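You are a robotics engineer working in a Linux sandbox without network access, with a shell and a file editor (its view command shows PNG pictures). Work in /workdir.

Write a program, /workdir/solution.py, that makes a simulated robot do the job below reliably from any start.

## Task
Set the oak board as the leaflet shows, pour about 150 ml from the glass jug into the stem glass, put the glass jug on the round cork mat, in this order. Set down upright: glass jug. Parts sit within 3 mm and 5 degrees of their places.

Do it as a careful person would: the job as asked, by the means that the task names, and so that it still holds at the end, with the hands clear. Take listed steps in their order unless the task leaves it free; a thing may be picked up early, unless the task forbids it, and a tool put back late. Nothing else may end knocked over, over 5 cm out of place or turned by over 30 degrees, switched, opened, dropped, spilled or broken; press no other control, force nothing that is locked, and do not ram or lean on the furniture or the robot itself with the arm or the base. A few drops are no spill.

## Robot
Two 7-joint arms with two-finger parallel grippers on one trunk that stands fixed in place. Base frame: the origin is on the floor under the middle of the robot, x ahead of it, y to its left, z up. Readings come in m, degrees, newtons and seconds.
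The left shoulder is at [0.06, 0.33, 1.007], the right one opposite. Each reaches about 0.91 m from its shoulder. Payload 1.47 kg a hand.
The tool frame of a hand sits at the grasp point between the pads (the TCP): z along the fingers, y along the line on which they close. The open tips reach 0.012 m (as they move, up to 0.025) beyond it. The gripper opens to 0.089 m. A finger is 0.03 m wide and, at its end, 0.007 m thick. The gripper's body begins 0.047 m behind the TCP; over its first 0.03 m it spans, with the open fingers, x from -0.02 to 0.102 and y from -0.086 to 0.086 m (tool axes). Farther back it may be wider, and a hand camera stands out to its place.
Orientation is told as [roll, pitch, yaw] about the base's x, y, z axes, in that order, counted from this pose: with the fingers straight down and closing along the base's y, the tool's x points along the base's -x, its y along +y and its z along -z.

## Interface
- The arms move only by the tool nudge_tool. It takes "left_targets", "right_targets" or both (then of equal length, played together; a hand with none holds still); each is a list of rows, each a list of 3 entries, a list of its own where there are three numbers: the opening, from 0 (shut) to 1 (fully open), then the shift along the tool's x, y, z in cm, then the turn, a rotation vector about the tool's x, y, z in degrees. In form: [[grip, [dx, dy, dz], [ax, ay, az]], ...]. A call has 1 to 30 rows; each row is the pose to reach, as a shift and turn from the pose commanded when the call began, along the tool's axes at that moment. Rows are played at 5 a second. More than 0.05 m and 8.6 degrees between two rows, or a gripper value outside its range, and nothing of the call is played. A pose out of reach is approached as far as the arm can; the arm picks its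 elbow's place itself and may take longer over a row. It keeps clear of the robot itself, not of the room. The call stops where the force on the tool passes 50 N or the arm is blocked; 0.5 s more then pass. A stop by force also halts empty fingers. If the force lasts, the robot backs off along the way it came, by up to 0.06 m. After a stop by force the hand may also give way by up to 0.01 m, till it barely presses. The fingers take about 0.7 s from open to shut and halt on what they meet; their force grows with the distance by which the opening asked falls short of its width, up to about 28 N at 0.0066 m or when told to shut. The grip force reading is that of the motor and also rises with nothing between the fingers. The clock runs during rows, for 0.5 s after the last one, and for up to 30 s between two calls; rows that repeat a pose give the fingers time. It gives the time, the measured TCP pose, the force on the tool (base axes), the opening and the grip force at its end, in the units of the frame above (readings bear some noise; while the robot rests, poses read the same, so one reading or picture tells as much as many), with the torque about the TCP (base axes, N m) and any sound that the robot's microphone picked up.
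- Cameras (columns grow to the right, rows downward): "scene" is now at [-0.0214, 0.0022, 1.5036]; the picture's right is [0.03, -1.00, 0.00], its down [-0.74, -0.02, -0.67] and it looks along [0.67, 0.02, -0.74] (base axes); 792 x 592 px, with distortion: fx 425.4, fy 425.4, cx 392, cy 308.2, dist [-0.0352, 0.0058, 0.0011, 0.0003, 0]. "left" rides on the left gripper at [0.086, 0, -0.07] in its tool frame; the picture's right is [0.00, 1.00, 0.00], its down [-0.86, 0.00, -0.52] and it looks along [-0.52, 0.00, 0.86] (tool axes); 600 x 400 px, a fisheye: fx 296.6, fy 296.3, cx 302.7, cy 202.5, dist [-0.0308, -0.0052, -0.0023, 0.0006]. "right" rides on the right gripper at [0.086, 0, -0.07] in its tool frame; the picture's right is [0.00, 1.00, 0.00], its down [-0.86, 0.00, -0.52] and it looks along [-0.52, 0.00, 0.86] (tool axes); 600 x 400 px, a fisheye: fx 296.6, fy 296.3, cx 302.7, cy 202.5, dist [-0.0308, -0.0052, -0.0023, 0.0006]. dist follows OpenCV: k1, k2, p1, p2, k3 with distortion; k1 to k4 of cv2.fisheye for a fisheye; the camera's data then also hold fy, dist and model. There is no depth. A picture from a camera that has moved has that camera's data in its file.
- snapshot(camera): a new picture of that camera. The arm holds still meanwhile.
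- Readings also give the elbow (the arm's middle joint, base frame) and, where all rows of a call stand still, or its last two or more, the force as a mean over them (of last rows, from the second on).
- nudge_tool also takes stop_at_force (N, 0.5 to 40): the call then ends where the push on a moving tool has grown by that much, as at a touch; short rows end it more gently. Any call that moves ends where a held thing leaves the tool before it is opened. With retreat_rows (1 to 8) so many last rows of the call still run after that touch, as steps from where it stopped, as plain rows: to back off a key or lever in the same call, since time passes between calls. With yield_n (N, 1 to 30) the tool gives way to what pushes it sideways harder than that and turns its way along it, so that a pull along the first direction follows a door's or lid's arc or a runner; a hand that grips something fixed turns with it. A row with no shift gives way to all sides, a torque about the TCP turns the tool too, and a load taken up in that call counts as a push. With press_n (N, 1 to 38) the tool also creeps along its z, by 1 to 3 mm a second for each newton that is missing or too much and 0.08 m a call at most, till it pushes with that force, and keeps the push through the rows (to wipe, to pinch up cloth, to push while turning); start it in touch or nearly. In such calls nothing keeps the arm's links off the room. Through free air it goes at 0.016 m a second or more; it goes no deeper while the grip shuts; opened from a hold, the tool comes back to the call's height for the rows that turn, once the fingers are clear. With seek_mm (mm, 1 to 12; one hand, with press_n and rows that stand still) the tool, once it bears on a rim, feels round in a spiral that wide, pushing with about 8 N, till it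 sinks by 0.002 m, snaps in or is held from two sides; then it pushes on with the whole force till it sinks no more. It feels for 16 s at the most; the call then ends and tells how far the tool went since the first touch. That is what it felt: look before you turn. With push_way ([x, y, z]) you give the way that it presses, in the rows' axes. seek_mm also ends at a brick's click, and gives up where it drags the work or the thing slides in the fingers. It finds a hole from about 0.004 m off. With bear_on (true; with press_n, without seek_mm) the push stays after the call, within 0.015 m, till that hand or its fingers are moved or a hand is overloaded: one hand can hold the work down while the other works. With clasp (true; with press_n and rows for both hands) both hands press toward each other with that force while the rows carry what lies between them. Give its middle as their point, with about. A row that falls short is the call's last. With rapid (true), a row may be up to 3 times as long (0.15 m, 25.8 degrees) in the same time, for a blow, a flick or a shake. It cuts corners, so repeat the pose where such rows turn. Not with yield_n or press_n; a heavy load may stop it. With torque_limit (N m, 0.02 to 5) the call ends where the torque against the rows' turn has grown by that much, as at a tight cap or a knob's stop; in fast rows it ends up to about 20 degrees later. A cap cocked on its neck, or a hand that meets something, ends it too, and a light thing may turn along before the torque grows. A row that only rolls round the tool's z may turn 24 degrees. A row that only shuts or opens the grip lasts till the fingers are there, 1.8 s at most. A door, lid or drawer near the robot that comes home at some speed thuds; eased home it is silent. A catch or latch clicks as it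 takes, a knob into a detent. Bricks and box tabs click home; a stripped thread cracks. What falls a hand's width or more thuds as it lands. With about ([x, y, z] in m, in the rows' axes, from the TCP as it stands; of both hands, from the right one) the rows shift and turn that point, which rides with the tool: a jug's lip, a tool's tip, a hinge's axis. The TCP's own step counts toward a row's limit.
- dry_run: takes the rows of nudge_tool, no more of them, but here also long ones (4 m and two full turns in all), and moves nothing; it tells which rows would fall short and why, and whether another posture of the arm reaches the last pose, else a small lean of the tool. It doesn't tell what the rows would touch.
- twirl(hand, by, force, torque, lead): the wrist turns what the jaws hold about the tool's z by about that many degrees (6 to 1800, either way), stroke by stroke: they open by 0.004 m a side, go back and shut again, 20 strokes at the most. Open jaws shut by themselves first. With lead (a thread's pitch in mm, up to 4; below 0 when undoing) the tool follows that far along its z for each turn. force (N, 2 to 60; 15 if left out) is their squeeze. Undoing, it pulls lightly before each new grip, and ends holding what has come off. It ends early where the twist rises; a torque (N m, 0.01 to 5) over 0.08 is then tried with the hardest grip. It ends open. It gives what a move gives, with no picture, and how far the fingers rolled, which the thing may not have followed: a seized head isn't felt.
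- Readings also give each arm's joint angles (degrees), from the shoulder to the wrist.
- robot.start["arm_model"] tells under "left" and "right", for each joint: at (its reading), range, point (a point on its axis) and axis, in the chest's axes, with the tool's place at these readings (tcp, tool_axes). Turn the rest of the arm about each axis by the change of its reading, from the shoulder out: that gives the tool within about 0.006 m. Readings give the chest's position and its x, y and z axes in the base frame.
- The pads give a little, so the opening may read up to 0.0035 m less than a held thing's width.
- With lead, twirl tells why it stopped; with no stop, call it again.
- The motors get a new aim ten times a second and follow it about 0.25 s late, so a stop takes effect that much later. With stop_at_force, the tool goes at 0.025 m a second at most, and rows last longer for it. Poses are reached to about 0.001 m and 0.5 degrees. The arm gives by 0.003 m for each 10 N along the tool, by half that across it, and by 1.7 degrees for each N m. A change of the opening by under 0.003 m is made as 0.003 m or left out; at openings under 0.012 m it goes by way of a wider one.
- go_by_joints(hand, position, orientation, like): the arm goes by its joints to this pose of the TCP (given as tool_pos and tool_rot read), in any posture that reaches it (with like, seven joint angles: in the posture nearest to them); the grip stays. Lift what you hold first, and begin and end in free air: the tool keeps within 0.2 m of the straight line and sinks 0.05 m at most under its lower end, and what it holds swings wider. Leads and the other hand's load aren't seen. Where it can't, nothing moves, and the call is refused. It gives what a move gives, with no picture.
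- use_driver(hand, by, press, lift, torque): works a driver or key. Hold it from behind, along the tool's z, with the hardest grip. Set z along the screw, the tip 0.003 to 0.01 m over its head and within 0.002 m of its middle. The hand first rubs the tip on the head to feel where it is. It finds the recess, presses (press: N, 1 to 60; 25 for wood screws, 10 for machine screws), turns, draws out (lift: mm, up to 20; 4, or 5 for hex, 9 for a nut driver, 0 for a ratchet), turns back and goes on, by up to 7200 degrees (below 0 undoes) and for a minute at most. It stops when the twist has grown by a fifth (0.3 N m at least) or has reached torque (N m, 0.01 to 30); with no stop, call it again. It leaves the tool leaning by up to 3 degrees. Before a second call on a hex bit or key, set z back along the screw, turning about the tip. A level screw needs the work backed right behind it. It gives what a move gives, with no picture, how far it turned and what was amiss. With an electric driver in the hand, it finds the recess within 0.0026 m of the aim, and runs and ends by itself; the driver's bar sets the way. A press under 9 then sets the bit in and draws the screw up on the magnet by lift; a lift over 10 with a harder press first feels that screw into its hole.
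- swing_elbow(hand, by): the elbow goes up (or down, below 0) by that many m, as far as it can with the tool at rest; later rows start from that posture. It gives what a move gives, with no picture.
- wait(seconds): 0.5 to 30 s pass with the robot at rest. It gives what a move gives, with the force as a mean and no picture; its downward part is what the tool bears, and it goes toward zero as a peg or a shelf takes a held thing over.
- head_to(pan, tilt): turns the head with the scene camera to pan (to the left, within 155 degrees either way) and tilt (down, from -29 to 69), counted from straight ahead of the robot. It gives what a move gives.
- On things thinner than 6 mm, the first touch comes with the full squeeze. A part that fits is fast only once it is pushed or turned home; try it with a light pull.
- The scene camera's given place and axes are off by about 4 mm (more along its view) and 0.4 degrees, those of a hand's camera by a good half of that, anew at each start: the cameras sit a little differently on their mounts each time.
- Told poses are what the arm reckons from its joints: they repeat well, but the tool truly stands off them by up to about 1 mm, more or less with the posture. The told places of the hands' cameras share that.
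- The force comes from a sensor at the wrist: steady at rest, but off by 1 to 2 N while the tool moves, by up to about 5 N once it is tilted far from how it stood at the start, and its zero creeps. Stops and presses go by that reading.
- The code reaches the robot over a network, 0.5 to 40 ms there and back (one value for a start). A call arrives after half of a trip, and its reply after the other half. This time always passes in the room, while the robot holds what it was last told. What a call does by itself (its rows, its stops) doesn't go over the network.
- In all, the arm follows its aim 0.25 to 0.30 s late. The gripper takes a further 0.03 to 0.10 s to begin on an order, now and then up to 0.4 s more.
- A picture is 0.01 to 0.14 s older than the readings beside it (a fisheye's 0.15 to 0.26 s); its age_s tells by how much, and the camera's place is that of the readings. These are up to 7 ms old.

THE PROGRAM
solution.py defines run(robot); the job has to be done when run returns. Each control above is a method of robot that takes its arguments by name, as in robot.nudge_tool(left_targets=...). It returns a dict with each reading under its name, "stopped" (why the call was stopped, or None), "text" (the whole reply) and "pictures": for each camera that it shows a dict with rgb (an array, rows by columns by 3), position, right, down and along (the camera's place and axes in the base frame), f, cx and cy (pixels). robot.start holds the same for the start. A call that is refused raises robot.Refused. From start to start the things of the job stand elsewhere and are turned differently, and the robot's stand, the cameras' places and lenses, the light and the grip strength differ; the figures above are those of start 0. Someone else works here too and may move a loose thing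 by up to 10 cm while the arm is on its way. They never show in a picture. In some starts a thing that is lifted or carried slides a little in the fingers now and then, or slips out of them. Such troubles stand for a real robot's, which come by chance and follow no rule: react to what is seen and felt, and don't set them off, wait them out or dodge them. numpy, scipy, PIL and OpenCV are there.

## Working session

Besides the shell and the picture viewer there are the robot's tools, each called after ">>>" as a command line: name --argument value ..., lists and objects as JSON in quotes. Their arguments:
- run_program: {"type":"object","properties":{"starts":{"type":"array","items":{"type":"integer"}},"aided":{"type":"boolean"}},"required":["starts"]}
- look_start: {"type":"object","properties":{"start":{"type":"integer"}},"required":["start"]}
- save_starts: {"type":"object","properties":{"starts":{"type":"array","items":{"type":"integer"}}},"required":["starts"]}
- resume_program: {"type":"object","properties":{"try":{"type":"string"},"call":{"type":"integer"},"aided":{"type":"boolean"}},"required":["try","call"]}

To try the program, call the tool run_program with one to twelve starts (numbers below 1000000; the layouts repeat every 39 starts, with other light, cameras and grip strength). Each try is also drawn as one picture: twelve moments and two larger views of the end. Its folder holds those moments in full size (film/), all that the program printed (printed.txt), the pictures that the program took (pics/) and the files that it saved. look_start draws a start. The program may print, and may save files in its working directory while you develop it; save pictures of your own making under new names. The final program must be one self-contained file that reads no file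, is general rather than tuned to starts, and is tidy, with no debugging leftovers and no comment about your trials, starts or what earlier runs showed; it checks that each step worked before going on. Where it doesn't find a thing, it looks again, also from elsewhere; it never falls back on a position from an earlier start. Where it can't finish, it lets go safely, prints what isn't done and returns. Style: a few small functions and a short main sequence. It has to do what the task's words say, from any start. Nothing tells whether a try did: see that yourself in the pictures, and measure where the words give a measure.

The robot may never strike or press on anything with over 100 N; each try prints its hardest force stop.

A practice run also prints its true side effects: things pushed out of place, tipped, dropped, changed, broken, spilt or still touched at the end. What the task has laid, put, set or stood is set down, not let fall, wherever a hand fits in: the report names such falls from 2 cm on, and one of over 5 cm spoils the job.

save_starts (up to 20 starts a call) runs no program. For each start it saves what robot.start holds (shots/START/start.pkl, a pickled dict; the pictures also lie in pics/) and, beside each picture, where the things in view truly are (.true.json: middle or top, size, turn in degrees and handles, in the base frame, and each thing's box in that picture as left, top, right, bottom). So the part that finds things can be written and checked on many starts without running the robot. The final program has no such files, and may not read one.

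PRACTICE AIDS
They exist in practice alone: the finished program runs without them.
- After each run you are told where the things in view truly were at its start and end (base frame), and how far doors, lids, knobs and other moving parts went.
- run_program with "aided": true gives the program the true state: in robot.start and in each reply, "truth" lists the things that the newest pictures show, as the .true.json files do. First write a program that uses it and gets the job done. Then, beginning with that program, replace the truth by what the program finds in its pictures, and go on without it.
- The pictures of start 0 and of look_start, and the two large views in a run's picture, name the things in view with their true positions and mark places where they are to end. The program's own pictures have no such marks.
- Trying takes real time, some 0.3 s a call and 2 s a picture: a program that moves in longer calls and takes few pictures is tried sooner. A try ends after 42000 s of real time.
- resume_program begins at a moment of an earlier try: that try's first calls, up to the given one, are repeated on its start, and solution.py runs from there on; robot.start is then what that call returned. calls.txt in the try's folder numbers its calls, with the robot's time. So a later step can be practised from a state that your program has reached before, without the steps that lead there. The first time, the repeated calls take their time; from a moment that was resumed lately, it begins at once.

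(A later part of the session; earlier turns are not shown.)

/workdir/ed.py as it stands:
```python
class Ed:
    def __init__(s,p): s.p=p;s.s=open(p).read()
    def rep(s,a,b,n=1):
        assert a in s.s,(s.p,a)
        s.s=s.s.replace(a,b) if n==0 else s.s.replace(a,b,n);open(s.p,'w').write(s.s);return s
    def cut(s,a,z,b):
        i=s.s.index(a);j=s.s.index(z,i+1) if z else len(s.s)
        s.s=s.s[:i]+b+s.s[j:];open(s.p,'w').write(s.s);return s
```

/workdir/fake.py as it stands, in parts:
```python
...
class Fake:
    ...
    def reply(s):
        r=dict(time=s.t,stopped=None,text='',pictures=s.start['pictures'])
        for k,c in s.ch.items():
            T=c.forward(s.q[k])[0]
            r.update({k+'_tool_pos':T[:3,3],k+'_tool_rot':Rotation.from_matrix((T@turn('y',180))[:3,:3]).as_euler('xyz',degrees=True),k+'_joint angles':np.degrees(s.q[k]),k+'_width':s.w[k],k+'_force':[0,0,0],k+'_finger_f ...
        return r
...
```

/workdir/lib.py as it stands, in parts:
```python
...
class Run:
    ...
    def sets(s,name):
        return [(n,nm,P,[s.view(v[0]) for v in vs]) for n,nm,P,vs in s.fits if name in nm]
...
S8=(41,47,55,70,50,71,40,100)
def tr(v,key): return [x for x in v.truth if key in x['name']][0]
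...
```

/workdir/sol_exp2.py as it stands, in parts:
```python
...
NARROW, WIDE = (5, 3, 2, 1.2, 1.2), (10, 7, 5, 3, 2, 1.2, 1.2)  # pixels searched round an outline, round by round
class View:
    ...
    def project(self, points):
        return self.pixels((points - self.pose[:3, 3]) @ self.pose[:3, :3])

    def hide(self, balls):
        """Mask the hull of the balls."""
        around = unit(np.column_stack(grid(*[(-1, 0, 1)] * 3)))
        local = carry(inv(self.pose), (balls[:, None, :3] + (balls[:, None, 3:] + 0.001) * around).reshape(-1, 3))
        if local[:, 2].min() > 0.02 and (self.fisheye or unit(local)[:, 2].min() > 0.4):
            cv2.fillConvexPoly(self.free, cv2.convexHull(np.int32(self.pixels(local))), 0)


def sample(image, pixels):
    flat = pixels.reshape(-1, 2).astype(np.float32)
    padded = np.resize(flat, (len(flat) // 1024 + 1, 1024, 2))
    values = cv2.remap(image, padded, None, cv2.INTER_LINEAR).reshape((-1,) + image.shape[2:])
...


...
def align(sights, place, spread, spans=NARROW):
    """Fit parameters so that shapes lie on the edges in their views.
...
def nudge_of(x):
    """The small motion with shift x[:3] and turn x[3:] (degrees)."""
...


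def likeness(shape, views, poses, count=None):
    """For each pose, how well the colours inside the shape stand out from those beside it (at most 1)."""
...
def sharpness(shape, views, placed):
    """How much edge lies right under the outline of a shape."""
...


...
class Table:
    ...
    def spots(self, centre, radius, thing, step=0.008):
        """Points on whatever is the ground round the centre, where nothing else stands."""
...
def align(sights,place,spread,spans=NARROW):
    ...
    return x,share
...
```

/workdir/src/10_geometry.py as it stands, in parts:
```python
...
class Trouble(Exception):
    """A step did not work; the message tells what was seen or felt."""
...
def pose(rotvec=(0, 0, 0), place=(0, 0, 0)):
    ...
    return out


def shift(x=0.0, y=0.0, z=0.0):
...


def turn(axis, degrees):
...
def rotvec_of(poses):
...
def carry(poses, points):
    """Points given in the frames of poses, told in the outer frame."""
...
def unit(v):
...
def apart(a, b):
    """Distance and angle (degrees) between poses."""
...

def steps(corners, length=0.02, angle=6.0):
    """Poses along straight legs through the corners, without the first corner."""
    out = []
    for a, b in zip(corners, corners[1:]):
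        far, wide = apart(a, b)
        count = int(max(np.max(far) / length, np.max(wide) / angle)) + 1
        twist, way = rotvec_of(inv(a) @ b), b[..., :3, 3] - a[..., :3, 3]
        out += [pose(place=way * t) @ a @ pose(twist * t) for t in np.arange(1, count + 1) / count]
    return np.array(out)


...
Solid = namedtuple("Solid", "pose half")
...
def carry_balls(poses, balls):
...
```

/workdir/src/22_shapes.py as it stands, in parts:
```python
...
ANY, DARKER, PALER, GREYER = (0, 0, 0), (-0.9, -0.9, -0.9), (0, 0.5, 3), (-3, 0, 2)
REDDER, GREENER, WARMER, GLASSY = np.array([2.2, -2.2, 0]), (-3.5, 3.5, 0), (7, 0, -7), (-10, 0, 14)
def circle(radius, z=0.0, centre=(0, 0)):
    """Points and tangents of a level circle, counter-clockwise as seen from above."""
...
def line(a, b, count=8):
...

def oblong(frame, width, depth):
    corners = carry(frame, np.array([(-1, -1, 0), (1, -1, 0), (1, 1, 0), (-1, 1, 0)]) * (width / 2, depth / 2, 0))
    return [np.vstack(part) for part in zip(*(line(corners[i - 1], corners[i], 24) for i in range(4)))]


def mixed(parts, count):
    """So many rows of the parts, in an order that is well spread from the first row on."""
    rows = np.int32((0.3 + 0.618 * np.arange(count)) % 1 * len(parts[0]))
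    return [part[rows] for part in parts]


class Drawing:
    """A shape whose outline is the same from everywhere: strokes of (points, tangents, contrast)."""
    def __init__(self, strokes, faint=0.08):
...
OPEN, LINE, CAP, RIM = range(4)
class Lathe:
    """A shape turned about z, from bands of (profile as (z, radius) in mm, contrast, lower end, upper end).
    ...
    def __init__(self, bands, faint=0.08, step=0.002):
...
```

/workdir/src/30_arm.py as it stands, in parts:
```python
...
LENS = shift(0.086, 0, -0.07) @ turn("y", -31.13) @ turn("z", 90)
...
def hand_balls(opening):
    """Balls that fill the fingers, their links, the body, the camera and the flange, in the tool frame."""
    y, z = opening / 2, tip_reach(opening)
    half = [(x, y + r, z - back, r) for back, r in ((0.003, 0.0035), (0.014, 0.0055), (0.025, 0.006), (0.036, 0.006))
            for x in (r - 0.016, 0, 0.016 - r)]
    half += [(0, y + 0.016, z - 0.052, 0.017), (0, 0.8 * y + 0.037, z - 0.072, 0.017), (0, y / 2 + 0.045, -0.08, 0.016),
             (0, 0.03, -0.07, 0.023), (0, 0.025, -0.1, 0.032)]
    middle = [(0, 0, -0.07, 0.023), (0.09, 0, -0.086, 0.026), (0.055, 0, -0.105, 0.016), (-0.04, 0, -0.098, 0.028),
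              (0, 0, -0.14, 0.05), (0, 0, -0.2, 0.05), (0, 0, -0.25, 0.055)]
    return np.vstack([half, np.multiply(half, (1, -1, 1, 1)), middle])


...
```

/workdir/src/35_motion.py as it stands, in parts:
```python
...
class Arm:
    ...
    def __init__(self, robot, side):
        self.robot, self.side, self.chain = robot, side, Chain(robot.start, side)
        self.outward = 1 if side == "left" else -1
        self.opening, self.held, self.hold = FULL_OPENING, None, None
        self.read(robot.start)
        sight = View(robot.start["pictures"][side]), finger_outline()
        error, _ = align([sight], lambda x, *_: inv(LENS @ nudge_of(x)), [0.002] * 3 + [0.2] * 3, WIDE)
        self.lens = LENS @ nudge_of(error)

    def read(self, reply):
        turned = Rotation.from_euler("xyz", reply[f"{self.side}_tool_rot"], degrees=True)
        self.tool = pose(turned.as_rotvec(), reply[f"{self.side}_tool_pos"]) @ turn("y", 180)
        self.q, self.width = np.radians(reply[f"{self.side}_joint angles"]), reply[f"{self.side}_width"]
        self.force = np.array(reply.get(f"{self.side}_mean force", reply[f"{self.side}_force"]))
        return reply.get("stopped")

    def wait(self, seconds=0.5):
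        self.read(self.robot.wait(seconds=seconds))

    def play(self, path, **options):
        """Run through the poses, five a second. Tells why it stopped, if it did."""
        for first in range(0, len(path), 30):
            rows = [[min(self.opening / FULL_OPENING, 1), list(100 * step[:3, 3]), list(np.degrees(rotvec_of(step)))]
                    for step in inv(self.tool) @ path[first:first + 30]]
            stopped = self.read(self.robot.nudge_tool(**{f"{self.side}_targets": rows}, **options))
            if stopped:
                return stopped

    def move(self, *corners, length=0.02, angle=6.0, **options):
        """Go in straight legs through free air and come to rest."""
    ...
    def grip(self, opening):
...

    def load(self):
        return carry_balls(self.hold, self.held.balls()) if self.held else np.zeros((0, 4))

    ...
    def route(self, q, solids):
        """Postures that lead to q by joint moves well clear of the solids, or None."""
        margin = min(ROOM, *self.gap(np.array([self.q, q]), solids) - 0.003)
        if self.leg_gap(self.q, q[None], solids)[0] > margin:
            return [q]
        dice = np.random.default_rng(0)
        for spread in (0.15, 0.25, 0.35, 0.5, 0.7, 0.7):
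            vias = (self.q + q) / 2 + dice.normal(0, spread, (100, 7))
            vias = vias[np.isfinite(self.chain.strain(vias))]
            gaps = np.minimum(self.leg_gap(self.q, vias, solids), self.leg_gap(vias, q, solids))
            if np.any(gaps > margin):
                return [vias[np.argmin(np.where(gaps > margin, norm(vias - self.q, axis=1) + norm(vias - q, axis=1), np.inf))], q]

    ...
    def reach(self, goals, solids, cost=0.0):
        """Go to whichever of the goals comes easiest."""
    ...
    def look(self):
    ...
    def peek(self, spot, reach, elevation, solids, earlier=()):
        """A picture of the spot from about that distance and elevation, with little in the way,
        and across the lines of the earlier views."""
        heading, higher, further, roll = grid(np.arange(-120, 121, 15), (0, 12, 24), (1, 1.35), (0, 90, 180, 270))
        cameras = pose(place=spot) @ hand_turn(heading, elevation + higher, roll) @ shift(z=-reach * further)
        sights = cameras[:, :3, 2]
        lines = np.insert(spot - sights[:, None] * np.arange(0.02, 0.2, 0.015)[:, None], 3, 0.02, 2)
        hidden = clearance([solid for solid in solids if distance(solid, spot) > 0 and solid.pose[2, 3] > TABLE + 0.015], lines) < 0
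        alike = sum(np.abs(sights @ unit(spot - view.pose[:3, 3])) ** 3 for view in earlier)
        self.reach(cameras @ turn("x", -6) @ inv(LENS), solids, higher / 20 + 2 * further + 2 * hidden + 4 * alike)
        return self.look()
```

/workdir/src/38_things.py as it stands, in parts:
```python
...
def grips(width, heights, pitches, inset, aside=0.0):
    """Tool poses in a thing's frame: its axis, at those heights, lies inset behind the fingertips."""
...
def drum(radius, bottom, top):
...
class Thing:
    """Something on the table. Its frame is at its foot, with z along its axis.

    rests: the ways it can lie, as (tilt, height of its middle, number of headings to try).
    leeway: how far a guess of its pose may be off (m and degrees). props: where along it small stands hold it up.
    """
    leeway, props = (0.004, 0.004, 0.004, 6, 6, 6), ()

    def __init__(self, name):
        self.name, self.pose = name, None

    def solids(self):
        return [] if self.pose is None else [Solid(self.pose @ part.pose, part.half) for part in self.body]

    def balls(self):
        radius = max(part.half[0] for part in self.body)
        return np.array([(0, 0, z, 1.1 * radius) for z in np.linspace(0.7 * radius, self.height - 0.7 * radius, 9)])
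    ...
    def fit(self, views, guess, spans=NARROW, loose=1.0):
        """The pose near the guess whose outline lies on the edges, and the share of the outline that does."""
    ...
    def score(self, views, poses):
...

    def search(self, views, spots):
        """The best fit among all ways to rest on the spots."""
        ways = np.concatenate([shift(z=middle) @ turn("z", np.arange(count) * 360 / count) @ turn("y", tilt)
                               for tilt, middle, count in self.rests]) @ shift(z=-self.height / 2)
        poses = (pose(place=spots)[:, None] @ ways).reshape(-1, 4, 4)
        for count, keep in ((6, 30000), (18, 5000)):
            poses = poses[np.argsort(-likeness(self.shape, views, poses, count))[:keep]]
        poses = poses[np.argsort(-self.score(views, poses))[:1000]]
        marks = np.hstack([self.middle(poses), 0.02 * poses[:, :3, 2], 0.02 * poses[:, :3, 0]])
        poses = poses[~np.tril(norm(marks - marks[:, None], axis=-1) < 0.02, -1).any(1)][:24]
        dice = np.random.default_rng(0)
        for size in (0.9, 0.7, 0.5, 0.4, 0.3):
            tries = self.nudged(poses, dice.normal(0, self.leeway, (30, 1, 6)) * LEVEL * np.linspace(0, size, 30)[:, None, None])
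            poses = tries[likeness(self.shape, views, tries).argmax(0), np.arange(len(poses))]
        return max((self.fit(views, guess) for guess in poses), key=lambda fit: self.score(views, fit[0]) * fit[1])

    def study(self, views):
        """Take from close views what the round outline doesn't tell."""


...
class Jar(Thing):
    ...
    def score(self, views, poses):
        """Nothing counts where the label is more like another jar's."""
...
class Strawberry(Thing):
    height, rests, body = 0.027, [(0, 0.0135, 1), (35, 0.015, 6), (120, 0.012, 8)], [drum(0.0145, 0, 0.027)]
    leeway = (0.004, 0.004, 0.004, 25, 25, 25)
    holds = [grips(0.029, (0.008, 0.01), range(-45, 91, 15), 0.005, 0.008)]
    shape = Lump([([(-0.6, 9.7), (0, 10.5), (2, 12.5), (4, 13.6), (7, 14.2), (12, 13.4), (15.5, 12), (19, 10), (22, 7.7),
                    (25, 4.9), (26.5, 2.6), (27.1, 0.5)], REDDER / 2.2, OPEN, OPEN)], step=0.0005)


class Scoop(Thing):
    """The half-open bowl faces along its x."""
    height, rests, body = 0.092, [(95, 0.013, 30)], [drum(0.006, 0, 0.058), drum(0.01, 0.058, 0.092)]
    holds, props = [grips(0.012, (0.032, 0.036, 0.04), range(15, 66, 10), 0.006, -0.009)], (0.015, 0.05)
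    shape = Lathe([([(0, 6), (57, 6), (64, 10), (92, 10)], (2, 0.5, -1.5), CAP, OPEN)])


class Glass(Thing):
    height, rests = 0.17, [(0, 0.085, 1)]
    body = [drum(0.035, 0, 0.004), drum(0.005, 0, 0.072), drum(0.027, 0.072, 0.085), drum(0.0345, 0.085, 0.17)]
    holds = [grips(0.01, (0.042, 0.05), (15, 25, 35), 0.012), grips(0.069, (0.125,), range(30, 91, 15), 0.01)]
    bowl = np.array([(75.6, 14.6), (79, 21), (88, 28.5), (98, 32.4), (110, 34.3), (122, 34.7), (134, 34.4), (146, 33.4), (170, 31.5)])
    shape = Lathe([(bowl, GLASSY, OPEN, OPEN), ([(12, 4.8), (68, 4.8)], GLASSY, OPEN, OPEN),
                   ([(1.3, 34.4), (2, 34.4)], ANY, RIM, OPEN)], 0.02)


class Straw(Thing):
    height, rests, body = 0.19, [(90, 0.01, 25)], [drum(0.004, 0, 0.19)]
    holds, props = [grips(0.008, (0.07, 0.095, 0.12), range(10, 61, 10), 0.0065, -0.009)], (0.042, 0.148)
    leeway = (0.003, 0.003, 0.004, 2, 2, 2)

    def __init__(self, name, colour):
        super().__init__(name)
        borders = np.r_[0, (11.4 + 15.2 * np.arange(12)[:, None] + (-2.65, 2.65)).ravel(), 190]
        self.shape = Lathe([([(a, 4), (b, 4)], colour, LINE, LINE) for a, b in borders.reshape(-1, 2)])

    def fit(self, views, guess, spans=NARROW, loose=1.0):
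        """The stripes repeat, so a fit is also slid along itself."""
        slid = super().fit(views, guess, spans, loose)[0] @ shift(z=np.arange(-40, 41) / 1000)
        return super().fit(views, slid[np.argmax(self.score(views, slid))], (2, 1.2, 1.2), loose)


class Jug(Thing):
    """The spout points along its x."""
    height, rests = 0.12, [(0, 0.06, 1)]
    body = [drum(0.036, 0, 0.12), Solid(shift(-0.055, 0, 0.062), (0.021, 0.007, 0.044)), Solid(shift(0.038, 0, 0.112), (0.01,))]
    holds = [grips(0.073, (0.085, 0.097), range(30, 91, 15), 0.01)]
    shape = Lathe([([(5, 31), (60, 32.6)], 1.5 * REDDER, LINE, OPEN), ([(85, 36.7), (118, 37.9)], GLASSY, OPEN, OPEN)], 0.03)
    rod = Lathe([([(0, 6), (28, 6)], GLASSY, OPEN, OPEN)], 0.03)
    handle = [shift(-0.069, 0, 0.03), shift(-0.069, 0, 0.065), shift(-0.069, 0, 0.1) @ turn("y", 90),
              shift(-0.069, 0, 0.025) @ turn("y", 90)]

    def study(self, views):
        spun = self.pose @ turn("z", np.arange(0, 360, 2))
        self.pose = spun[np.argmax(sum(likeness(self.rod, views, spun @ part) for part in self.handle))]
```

View /workdir/v/a.png

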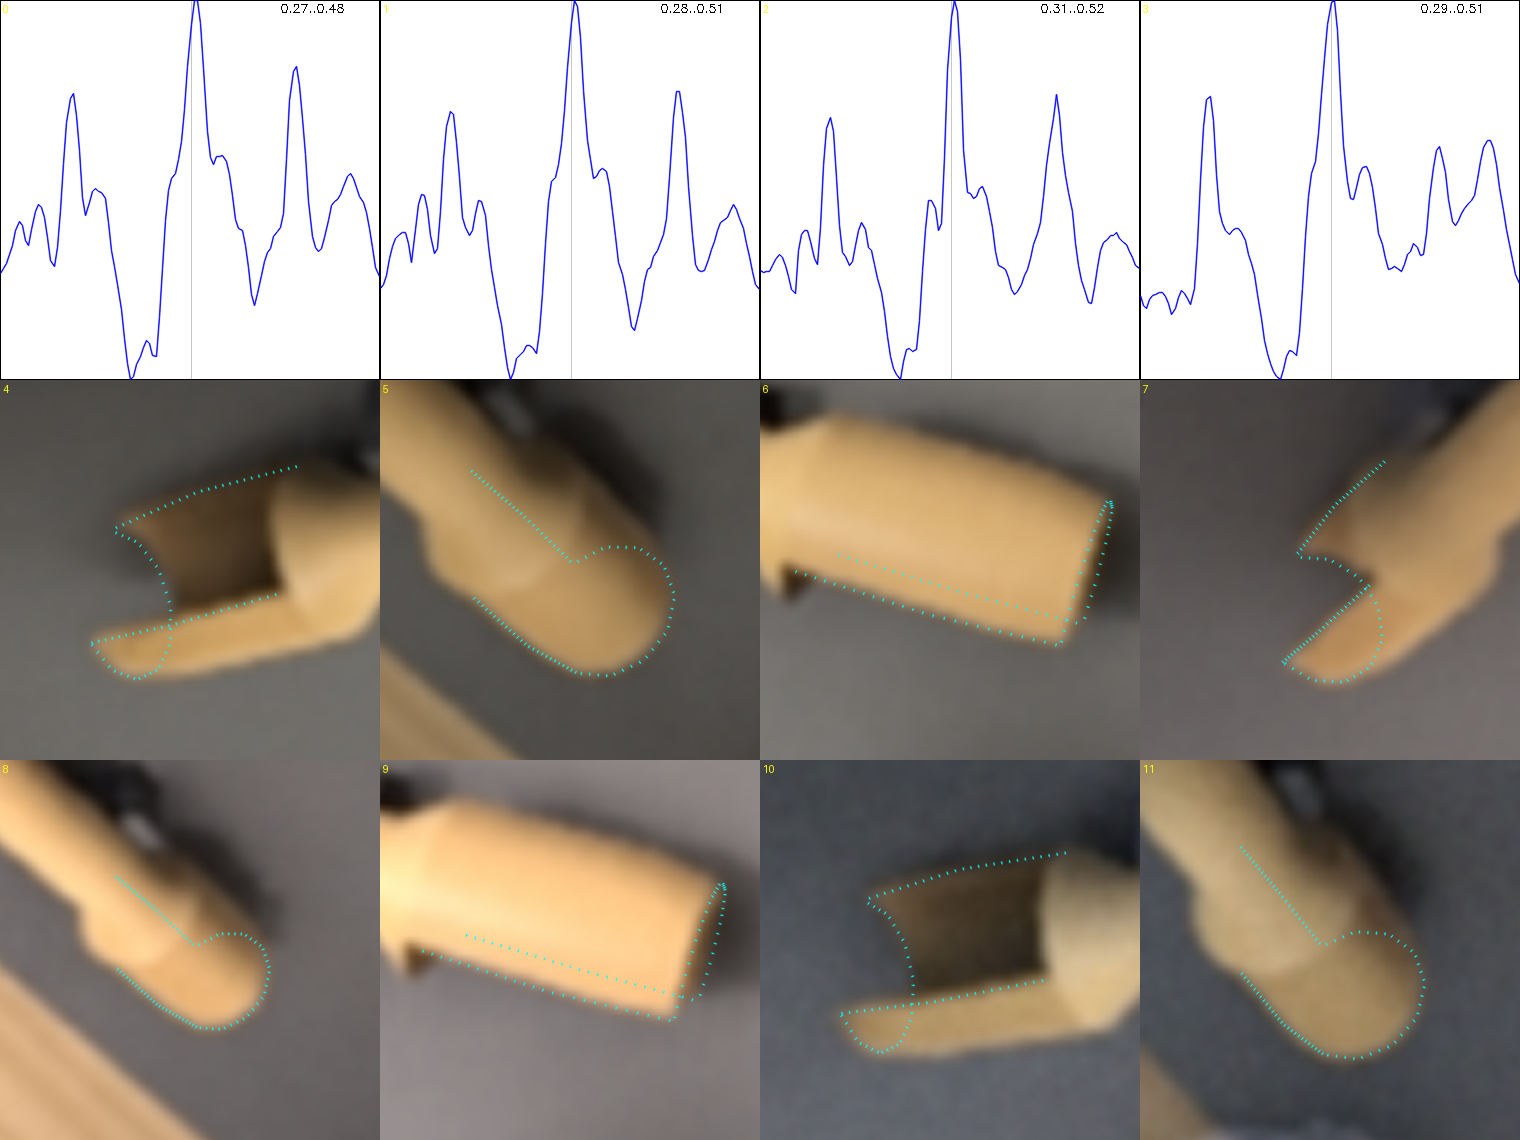

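```bash
cd /workdir && python3 - <<'E'
from ed import Ed
e=Ed('src/30_arm.py')
e.rep("(0, 0.03, -0.07, 0.023)","(0, 0.028, -0.069, 0.026)").rep("middle = [(0, 0, -0.07, 0.023)","middle = [(0, 0, -0.069, 0.026)")

e=Ed('src/10_geometry.py')
e.rep('''def steps(''','''def tilt_of(poses):
    return np.degrees(np.arccos(np.clip(poses[..., 2, 2], -1, 1)))


def upright(placed):
    """The pose, set straight by the least turn."""
    return pose(np.radians(tilt_of(placed)) * unit(np.cross(placed[:3, 2], (0, 0, 1))), placed[:3, 3]) @ pose(rotvec_of(placed))


def steps(''')

e=Ed('src/22_shapes.py')
e.cut("def oblong(","def mixed(",'''def polyline(corners, step):
    return [np.vstack(part) for part in zip(*(line(a, b, int(norm(b - a) / step)) for a, b in zip(corners, corners[1:])))]


def oblong(frame, width, depth):
    corners = np.array([(-1, 1, 0), (-1, -1, 0), (1, -1, 0), (1, 1, 0), (-1, 1, 0)]) * (width / 2, depth / 2, 0)
    return polyline(carry(frame, corners), (width + depth) / 48)


''')

e=Ed('src/35_motion.py')
e.cut("    def read(self","    def wait",'''    def read(self, reply):
        turned = Rotation.from_euler("xyz", reply[f"{self.side}_tool_rot"], degrees=True)
        self.tool = pose(turned.as_rotvec(), reply[f"{self.side}_tool_pos"]) @ turn("y", 180)
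        self.q, self.width = np.radians(reply[f"{self.side}_joint angles"]), reply[f"{self.side}_width"]
        self.squeeze, stopped = reply[f"{self.side}_finger_force"], reply.get("stopped")
        if self.held and ("left the tool" in (stopped or "") or self.width < 0.003):
            lost, self.held = self.held, None
            lost.pose = self.tool @ self.hold
            raise Trouble(f"the {lost.name} slipped out of the hand")
        return stopped

''')
e.rep('''            if stopped:
                return stopped

    def move''','''            if stopped or apart(self.tool, path[:first + 30][-1])[0] > 0.008:
                return stopped or "out of reach"

    def move''')
e.rep('''    def load(self):''','''    def close_on(self, thing, width):
        """Grip a thing; a soft one step by step, until the fingers just feel it."""
        for opening in thing.squeezes:
            self.grip(opening)
            if self.squeeze > 0.8 and abs(self.width - width) < 0.002 + width / 10:
                self.held, self.hold = thing, inv(self.tool) @ thing.pose
                return
            self.grip(width + 0.006)
        raise Trouble(f"the fingers did not find the {thing.name}")

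    def steer(self, foot, **options):
        """Shift the held thing so that its foot comes to that point, slowly."""
        goal = pose(place=foot - (self.tool @ self.hold)[:3, 3]) @ self.tool
        stopped = self.play(steps([self.tool, goal], 0.0015), **options)
        self.wait()
        return stopped

    def check_hold(self):
        """See how the thing sits in the fingers: it may have slid or turned between the pads. Gives the view."""
        view, thing, fits = self.look(), self.held, []
        slid = nudge_of(np.random.default_rng(0).normal(0, (0.008, 0, 0.008, 0, 10, 0), (500, 6))) @ self.hold
        for guess in (self.hold, *slid[np.argsort(-likeness(thing.shape, [view], self.tool @ slid))[:8]]):
            x, share = align([(view, thing.shape)], lambda x, *_: inv(self.lens) @ nudge_of(x) @ guess,
                             (0.001, 0.001, 0.001, 0.5, 1.5, 0.5), WIDE)
            fits.append((share + 0.08 * (guess is self.hold), nudge_of(x) @ guess))
        share, hold = max(fits, key=lambda fit: fit[0])
        if share > 0.25:
            self.hold = hold
        elif self.squeeze < 0.5:
            self.held = None
            raise Trouble(f"the {thing.name} is not in the hand")
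        view.hide(carry_balls(self.tool, self.load()))
        return view

    def load(self):''')
e.rep('''        self.reach(cameras @ turn("x", -6) @ inv(LENS), solids, higher / 20 + 2 * further + 2 * hidden + 4 * alike)''',
'''        cost = higher / 20 + 2 * further + 2 * hidden + 4 * alike + self.dice.uniform(0, 0.5, len(sights))
        self.reach(cameras @ turn("x", -6) @ inv(LENS), solids, cost)''')
e.rep('''        self.outward = 1 if side == "left" else -1
''','''        self.outward, self.dice = 1 if side == "left" else -1, np.random.default_rng(0)
''')
e.rep("        dice = np.random.default_rng(0)\n        for spread","        for spread").rep("+ dice.normal(0, spread","+ self.dice.normal(0, spread").rep("np.random.default_rng(0).normal(0, (0.008","self.dice.normal(0, (0.008")

e=Ed('src/38_things.py')
e.rep('''props: where along it small stands hold it up.
    """
    leeway, props = (0.004, 0.004, 0.004, 6, 6, 6), ()
''','''props: where along it small stands hold it up.
    holds: the grips, best kind first. squeezes: the openings to ask for. wobble: the tilt from which it rights itself.
    """
    leeway, props, squeezes, wobble = (0.004, 0.004, 0.004, 6, 6, 6), (), (0,), 5
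''')
e.rep('''        """Take from close views what the round outline doesn't tell."""
''','''        """Take from close views what a plain fit doesn't tell."""
        if tilt_of(self.pose) < self.wobble:
            self.pose, _ = self.fit(views, upright(self.pose @ shift(z=self.height / 2)) @ shift(z=-self.height / 2),
                                    loose=(1, 1, 1, 0.01, 0.01, 0.01))
''')
e.rep('''    leeway = (0.004, 0.004, 0.004, 25, 25, 25)
''','''    leeway, squeezes, wobble = (0.004, 0.004, 0.004, 25, 25, 25), (0.027, 0.026, 0.025, 0.024), 12
''')
e.rep('''REDDER / 2.2, OPEN, OPEN)], step=0.0005)
''','''REDDER / 2.2, OPEN, OPEN)], step=0.0005)

    def study(self, views):
        """It is nearly round, so every way that it may lie is fitted."""
        guesses = pose(rotvec_of(self.ways()), (self.pose @ shift(z=0.011))[:3, 3]) @ shift(z=-0.011)
        self.pose = max((self.fit(views, guess)[0] for guess in guesses), key=lambda fit: sharpness(self.shape, views, fit))
        super().study(views)
''')
e.rep("(35, 0.015, 6)","(45, 0.015, 8)")
e.cut('''    def search(self, views, spots)''','''        for count, keep''','''    def ways(self):
        """All ways to rest, with the middle over the origin."""
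        return np.concatenate([shift(z=middle) @ turn("z", np.arange(count) * 360 / count) @ turn("y", tilt)
                               for tilt, middle, count in self.rests]) @ shift(z=-self.height / 2)

    def search(self, views, spots, hunches=np.zeros((0, 4, 4))):
        """The best fit among the hunches and all ways to rest on the spots."""
        poses = (pose(place=spots)[:, None] @ self.ways()).reshape(-1, 4, 4)
''')
e.rep("for guess in poses), key=lambda fit: self.score(views, fit[0]) * fit[1])","for guess in (*poses, *hunches)),\n                   key=lambda fit: self.score(views, fit[0]) * fit[1])")
e.cut("    holds, props = [grips(0.012,","\n\nclass Glass",'''    holds = [grips(0.012, (0.032, 0.036, 0.04), range(15, 66, 10), 0.006, -0.009), grips(0.02, (0.066,), range(30, 91, 15), 0.007)]
    profile, props = [(0, 6), (57, 6), (61, 7.3), (64, 10)], (0.015, 0.05)
    shape = Lathe([(profile + [(79, 10.2), (92, 9)], (1, 1.5, -0.7), CAP, OPEN), (profile, ANY, OPEN, OPEN)])
    arc = carry(turn("z", np.arange(60, 301, 30)), np.array([(0.009, 0, 0.092)]))[:, 0]
    cut = np.array([(5.2, 8.2, 65), (5.3, 8.8, 79), (4.6, 7.7, 92)]) / 1000
    lip = Drawing([(*polyline(arc, 0.0005), ANY), (*polyline(cut, 0.001), ANY), (*polyline(cut * (1, -1, 1), 0.001), ANY)], 0.15)

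    def study(self, views):
        self.pose = max(self.pose @ turn("z", np.arange(0, 360, 1.5)), key=lambda spun: sharpness(self.lip, views, spun))
''')
e.rep("grips(0.069, (0.125,), range(30, 91, 15), 0.01)","grips(0.069, (0.115,), range(15, 76, 15), 0.012)")
e.cut("    holds, props = [grips(0.008,","    def __init__(self, name, colour)",'''    holds = [grips(0.008, (0.05, 0.065, 0.08), range(10, 61, 10), 0.0065, -0.009),
             grips(0.008, (0.1, 0.12, 0.175), range(10, 81, 10), 0.0065, -0.009),
             grips(0.008, (0.06, 0.09, 0.12), range(10, 61, 10), 0.003, -0.015)]
    leeway, props, wobble = (0.003, 0.003, 0.004, 2, 2, 2), (0.042, 0.148), 0
    squeezes = (0.0072, 0.007, 0.007, 0.0069, 0.0068, 0.0067, 0.0066)

''')
e.cut('''        """The stripes repeat''','''\n\nclass Jug''','''        """The stripes repeat, so with several views a fit is also slid along itself."""
        slid = super().fit(views, guess, spans, loose)[0] @ shift(z=np.arange(-40, 41) / 1000 * (len(views) > 1))
        return super().fit(views, slid[np.argmax(self.score(views, slid))], (2, 1.2, 1.2), loose)
''')
e.cut("    body = [drum(0.036, 0, 0.12)",None,'''    handle = np.array([(-41, 0, 104), (-60, 0, 103), (-67.5, 0, 95), (-68.3, 0, 52), (-65, 0, 42), (-58, 0, 38), (-39, 0, 29.5)]) / 1000
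    body = [drum(0.036, 0, 0.12), drum(0.038, 0.1, 0.12), Solid(shift(0.038, 0, 0.112), (0.01,)),
            *(Solid(pose(place=point), (0.0065,)) for point in polyline(handle, 0.006)[0])]
    holds = [grips(0.072, (0.05, 0.068), (5, 15, 25), 0.012), grips(0.074, (0.09, 0.1), range(45, 91, 15), 0.012)]
    inside = np.array([(5, 31), (120, 34.4)])
    shape = Lathe([([(5, 31), (60, 32.6)], 1.5 * REDDER, LINE, OPEN), ([(85, 36.7), (118, 37.9)], GLASSY, OPEN, OPEN)], 0.03)

    def study(self, views):
        """The handle shows as two thin bright lines."""
        super().study(views)
        spun, shine = self.pose @ turn("z", np.arange(360)), 0.0
        points, tangents = polyline(self.handle, 0.002)
        middles, along = carry(spun, points), carry(pose(rotvec_of(spun)), tangents)
        for view in views:
            aside = np.multiply.outer((1, -1), unit(np.cross(along, middles - view.pose[:3, 3])))
            inner, on, outer = (sample(view.soft, view.project(middles + r * aside)) @ GLASSY for r in (0.0023, 0.0053, 0.0083))
            ridge = np.clip(np.minimum(on - outer, on - inner + 0.1), -0.1, 0.3)
            shine = shine + np.mean(ridge * sample(view.free, view.project(middles)), (0, 2))
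        self.pose = spun[np.argmax(shine)]
''')
E
python3 - <<'E'
import pickle
print(pickle.load(open('/workdir/shots/0/start.pkl','rb'))['arm_model']['left']['range'])
E
cat > t2.py <<'E'
from lib import *
for s in S8:
    R=Run(f'018_start{s}');out=[s]
    for th,key,nm in ((Jug('j'),'close jug','jug'),(Scoop('s'),'close scoop','scoop'),(Strawberry('b'),'close straw','strawberry')):
        n,_,P,V=R.sets(key)[0];x=tr(V[0],nm)
        for W in (V,V[:2]):
            th.pose,sh=th.fit(W,P);th.study(W);P2=th.pose
            if nm=='jug': out.append('jug %.0f'%((np.degrees(np.arctan2(P2[1,0],P2[0,0]))-x['yaw']+270)%360-180))
            if nm=='scoop': out.append('scoop %.0f %.2f %.2f'%(np.degrees(np.arctan2(P2[2,0],-P2[0,0])),sh,th.score(W,P2)))
            if nm=='strawberry': out.append('berry %.0f/%d'%(tilt_of(P2),x['tilt']))
        if nm=='jug':
            H=np.arange(30,110,.25);rr=np.arange(31.5,35,.25)
            M=np.array([[sharpness(Drawing([(*circle(r/1000,h/1000),ANY)],.3),V,P2) for r in rr] for h in H[140:240:2]]);i,j=np.unravel_index(M.argmax(),M.shape);out.append('level %.1f r %.2f z0 %.1f'%(H[140+2*i],rr[j],1000*P2[2,3]))
    print(*out,sep=' | ')
E
python3 t2.py
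```

```text
[[-175.0, 175.0], [-116.0, 118.0], [-175.0, 175.0], [-3.0, 181.0], [-175.0, 175.0], [-95.0, 178.0], [-175.0, 175.0]]
41 | jug -2 | jug -2 | level 81.0 r 34.00 z0 746.7 | scoop -4 0.78 0.76 | scoop -7 0.78 0.69 | berry 0/0 | berry 0/0
47 | jug -2 | jug -3 | level 67.0 r 33.50 z0 747.5 | scoop -3 0.80 0.75 | scoop -6 0.80 0.67 | berry 25/27 | berry 54/27
55 | jug -2 | jug 7 | level 79.5 r 34.00 z0 746.8 | scoop -3 0.84 0.79 | scoop -4 0.85 0.72 | berry 50/46 | berry 51/46
70 | jug 3 | jug 3 | level 72.5 r 33.75 z0 746.0 | scoop -3 0.80 0.79 | scoop -3 0.81 0.73 | berry 124/126 | berry 122/126
50 | jug 1 | jug 4 | level 75.0 r 33.75 z0 745.8 | scoop -3 0.81 0.78 | scoop -5 0.81 0.71 | berry 0/0 | berry 0/0
71 | jug -2 | jug 1 | level 71.0 r 33.75 z0 745.9 | scoop -1 0.78 0.78 | scoop -4 0.81 0.72 | berry 0/0 | berry 0/0
40 | jug -0 | jug 5 | level 86.0 r 34.25 z0 745.2 | scoop -1 0.80 0.78 | scoop -6 0.79 0.71 | berry 0/0 | berry 0/0
100 | jug 1 | jug -2 | level 85.5 r 34.00 z0 746.6 | scoop -2 0.81 0.76 | scoop -6 0.81 0.68 | berry 0/0 | berry 0/0
```

```bash
cd /workdir && ls && wc -l src/*.py *.py && cat build.sh
```

```text
__pycache__
base0.py
build.sh
cal1.py
cal2.py
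cal3.py
cal4.py
cam.py
collect.py
collect2.py
det.py
dev1.py
devlog.py
ed.py
exp1.py
exp2.py
exp3.py
fake.py
handle_test.py
kin.py
lib.py
meas.py
meas2.py
mont.py
ortho.py
pics
runs
shots
show.py
sol_exp2.py
solution.py
src
start0
t.py
t2.py
v
   110 src/10_geometry.py
   126 src/20_vision.py
   111 src/22_shapes.py
   102 src/30_arm.py
   185 src/35_motion.py
   231 src/38_things.py
   113 src/40_table.py
    74 src/50_plan.py
    62 base0.py
    24 cal1.py
    29 cal2.py
    27 cal3.py
    39 cal4.py
    29 cam.py
    23 collect.py
    11 collect2.py
    40 det.py
    65 dev1.py
    60 devlog.py
     8 ed.py
    64 exp1.py
   107 exp2.py
    21 exp3.py
    47 fake.py
    24 handle_test.py
    20 kin.py
    51 lib.py
    26 meas.py
    44 meas2.py
    14 mont.py
     7 ortho.py
    23 show.py
  1111 sol_exp2.py
  1024 solution.py
     5 t.py
    14 t2.py
  4071 total
#!/bin/sh
# build.sh [dev tails...]
cd /workdir; cat src/*.py "$@" > solution.py; python3 solution.py && wc -l solution.py
```

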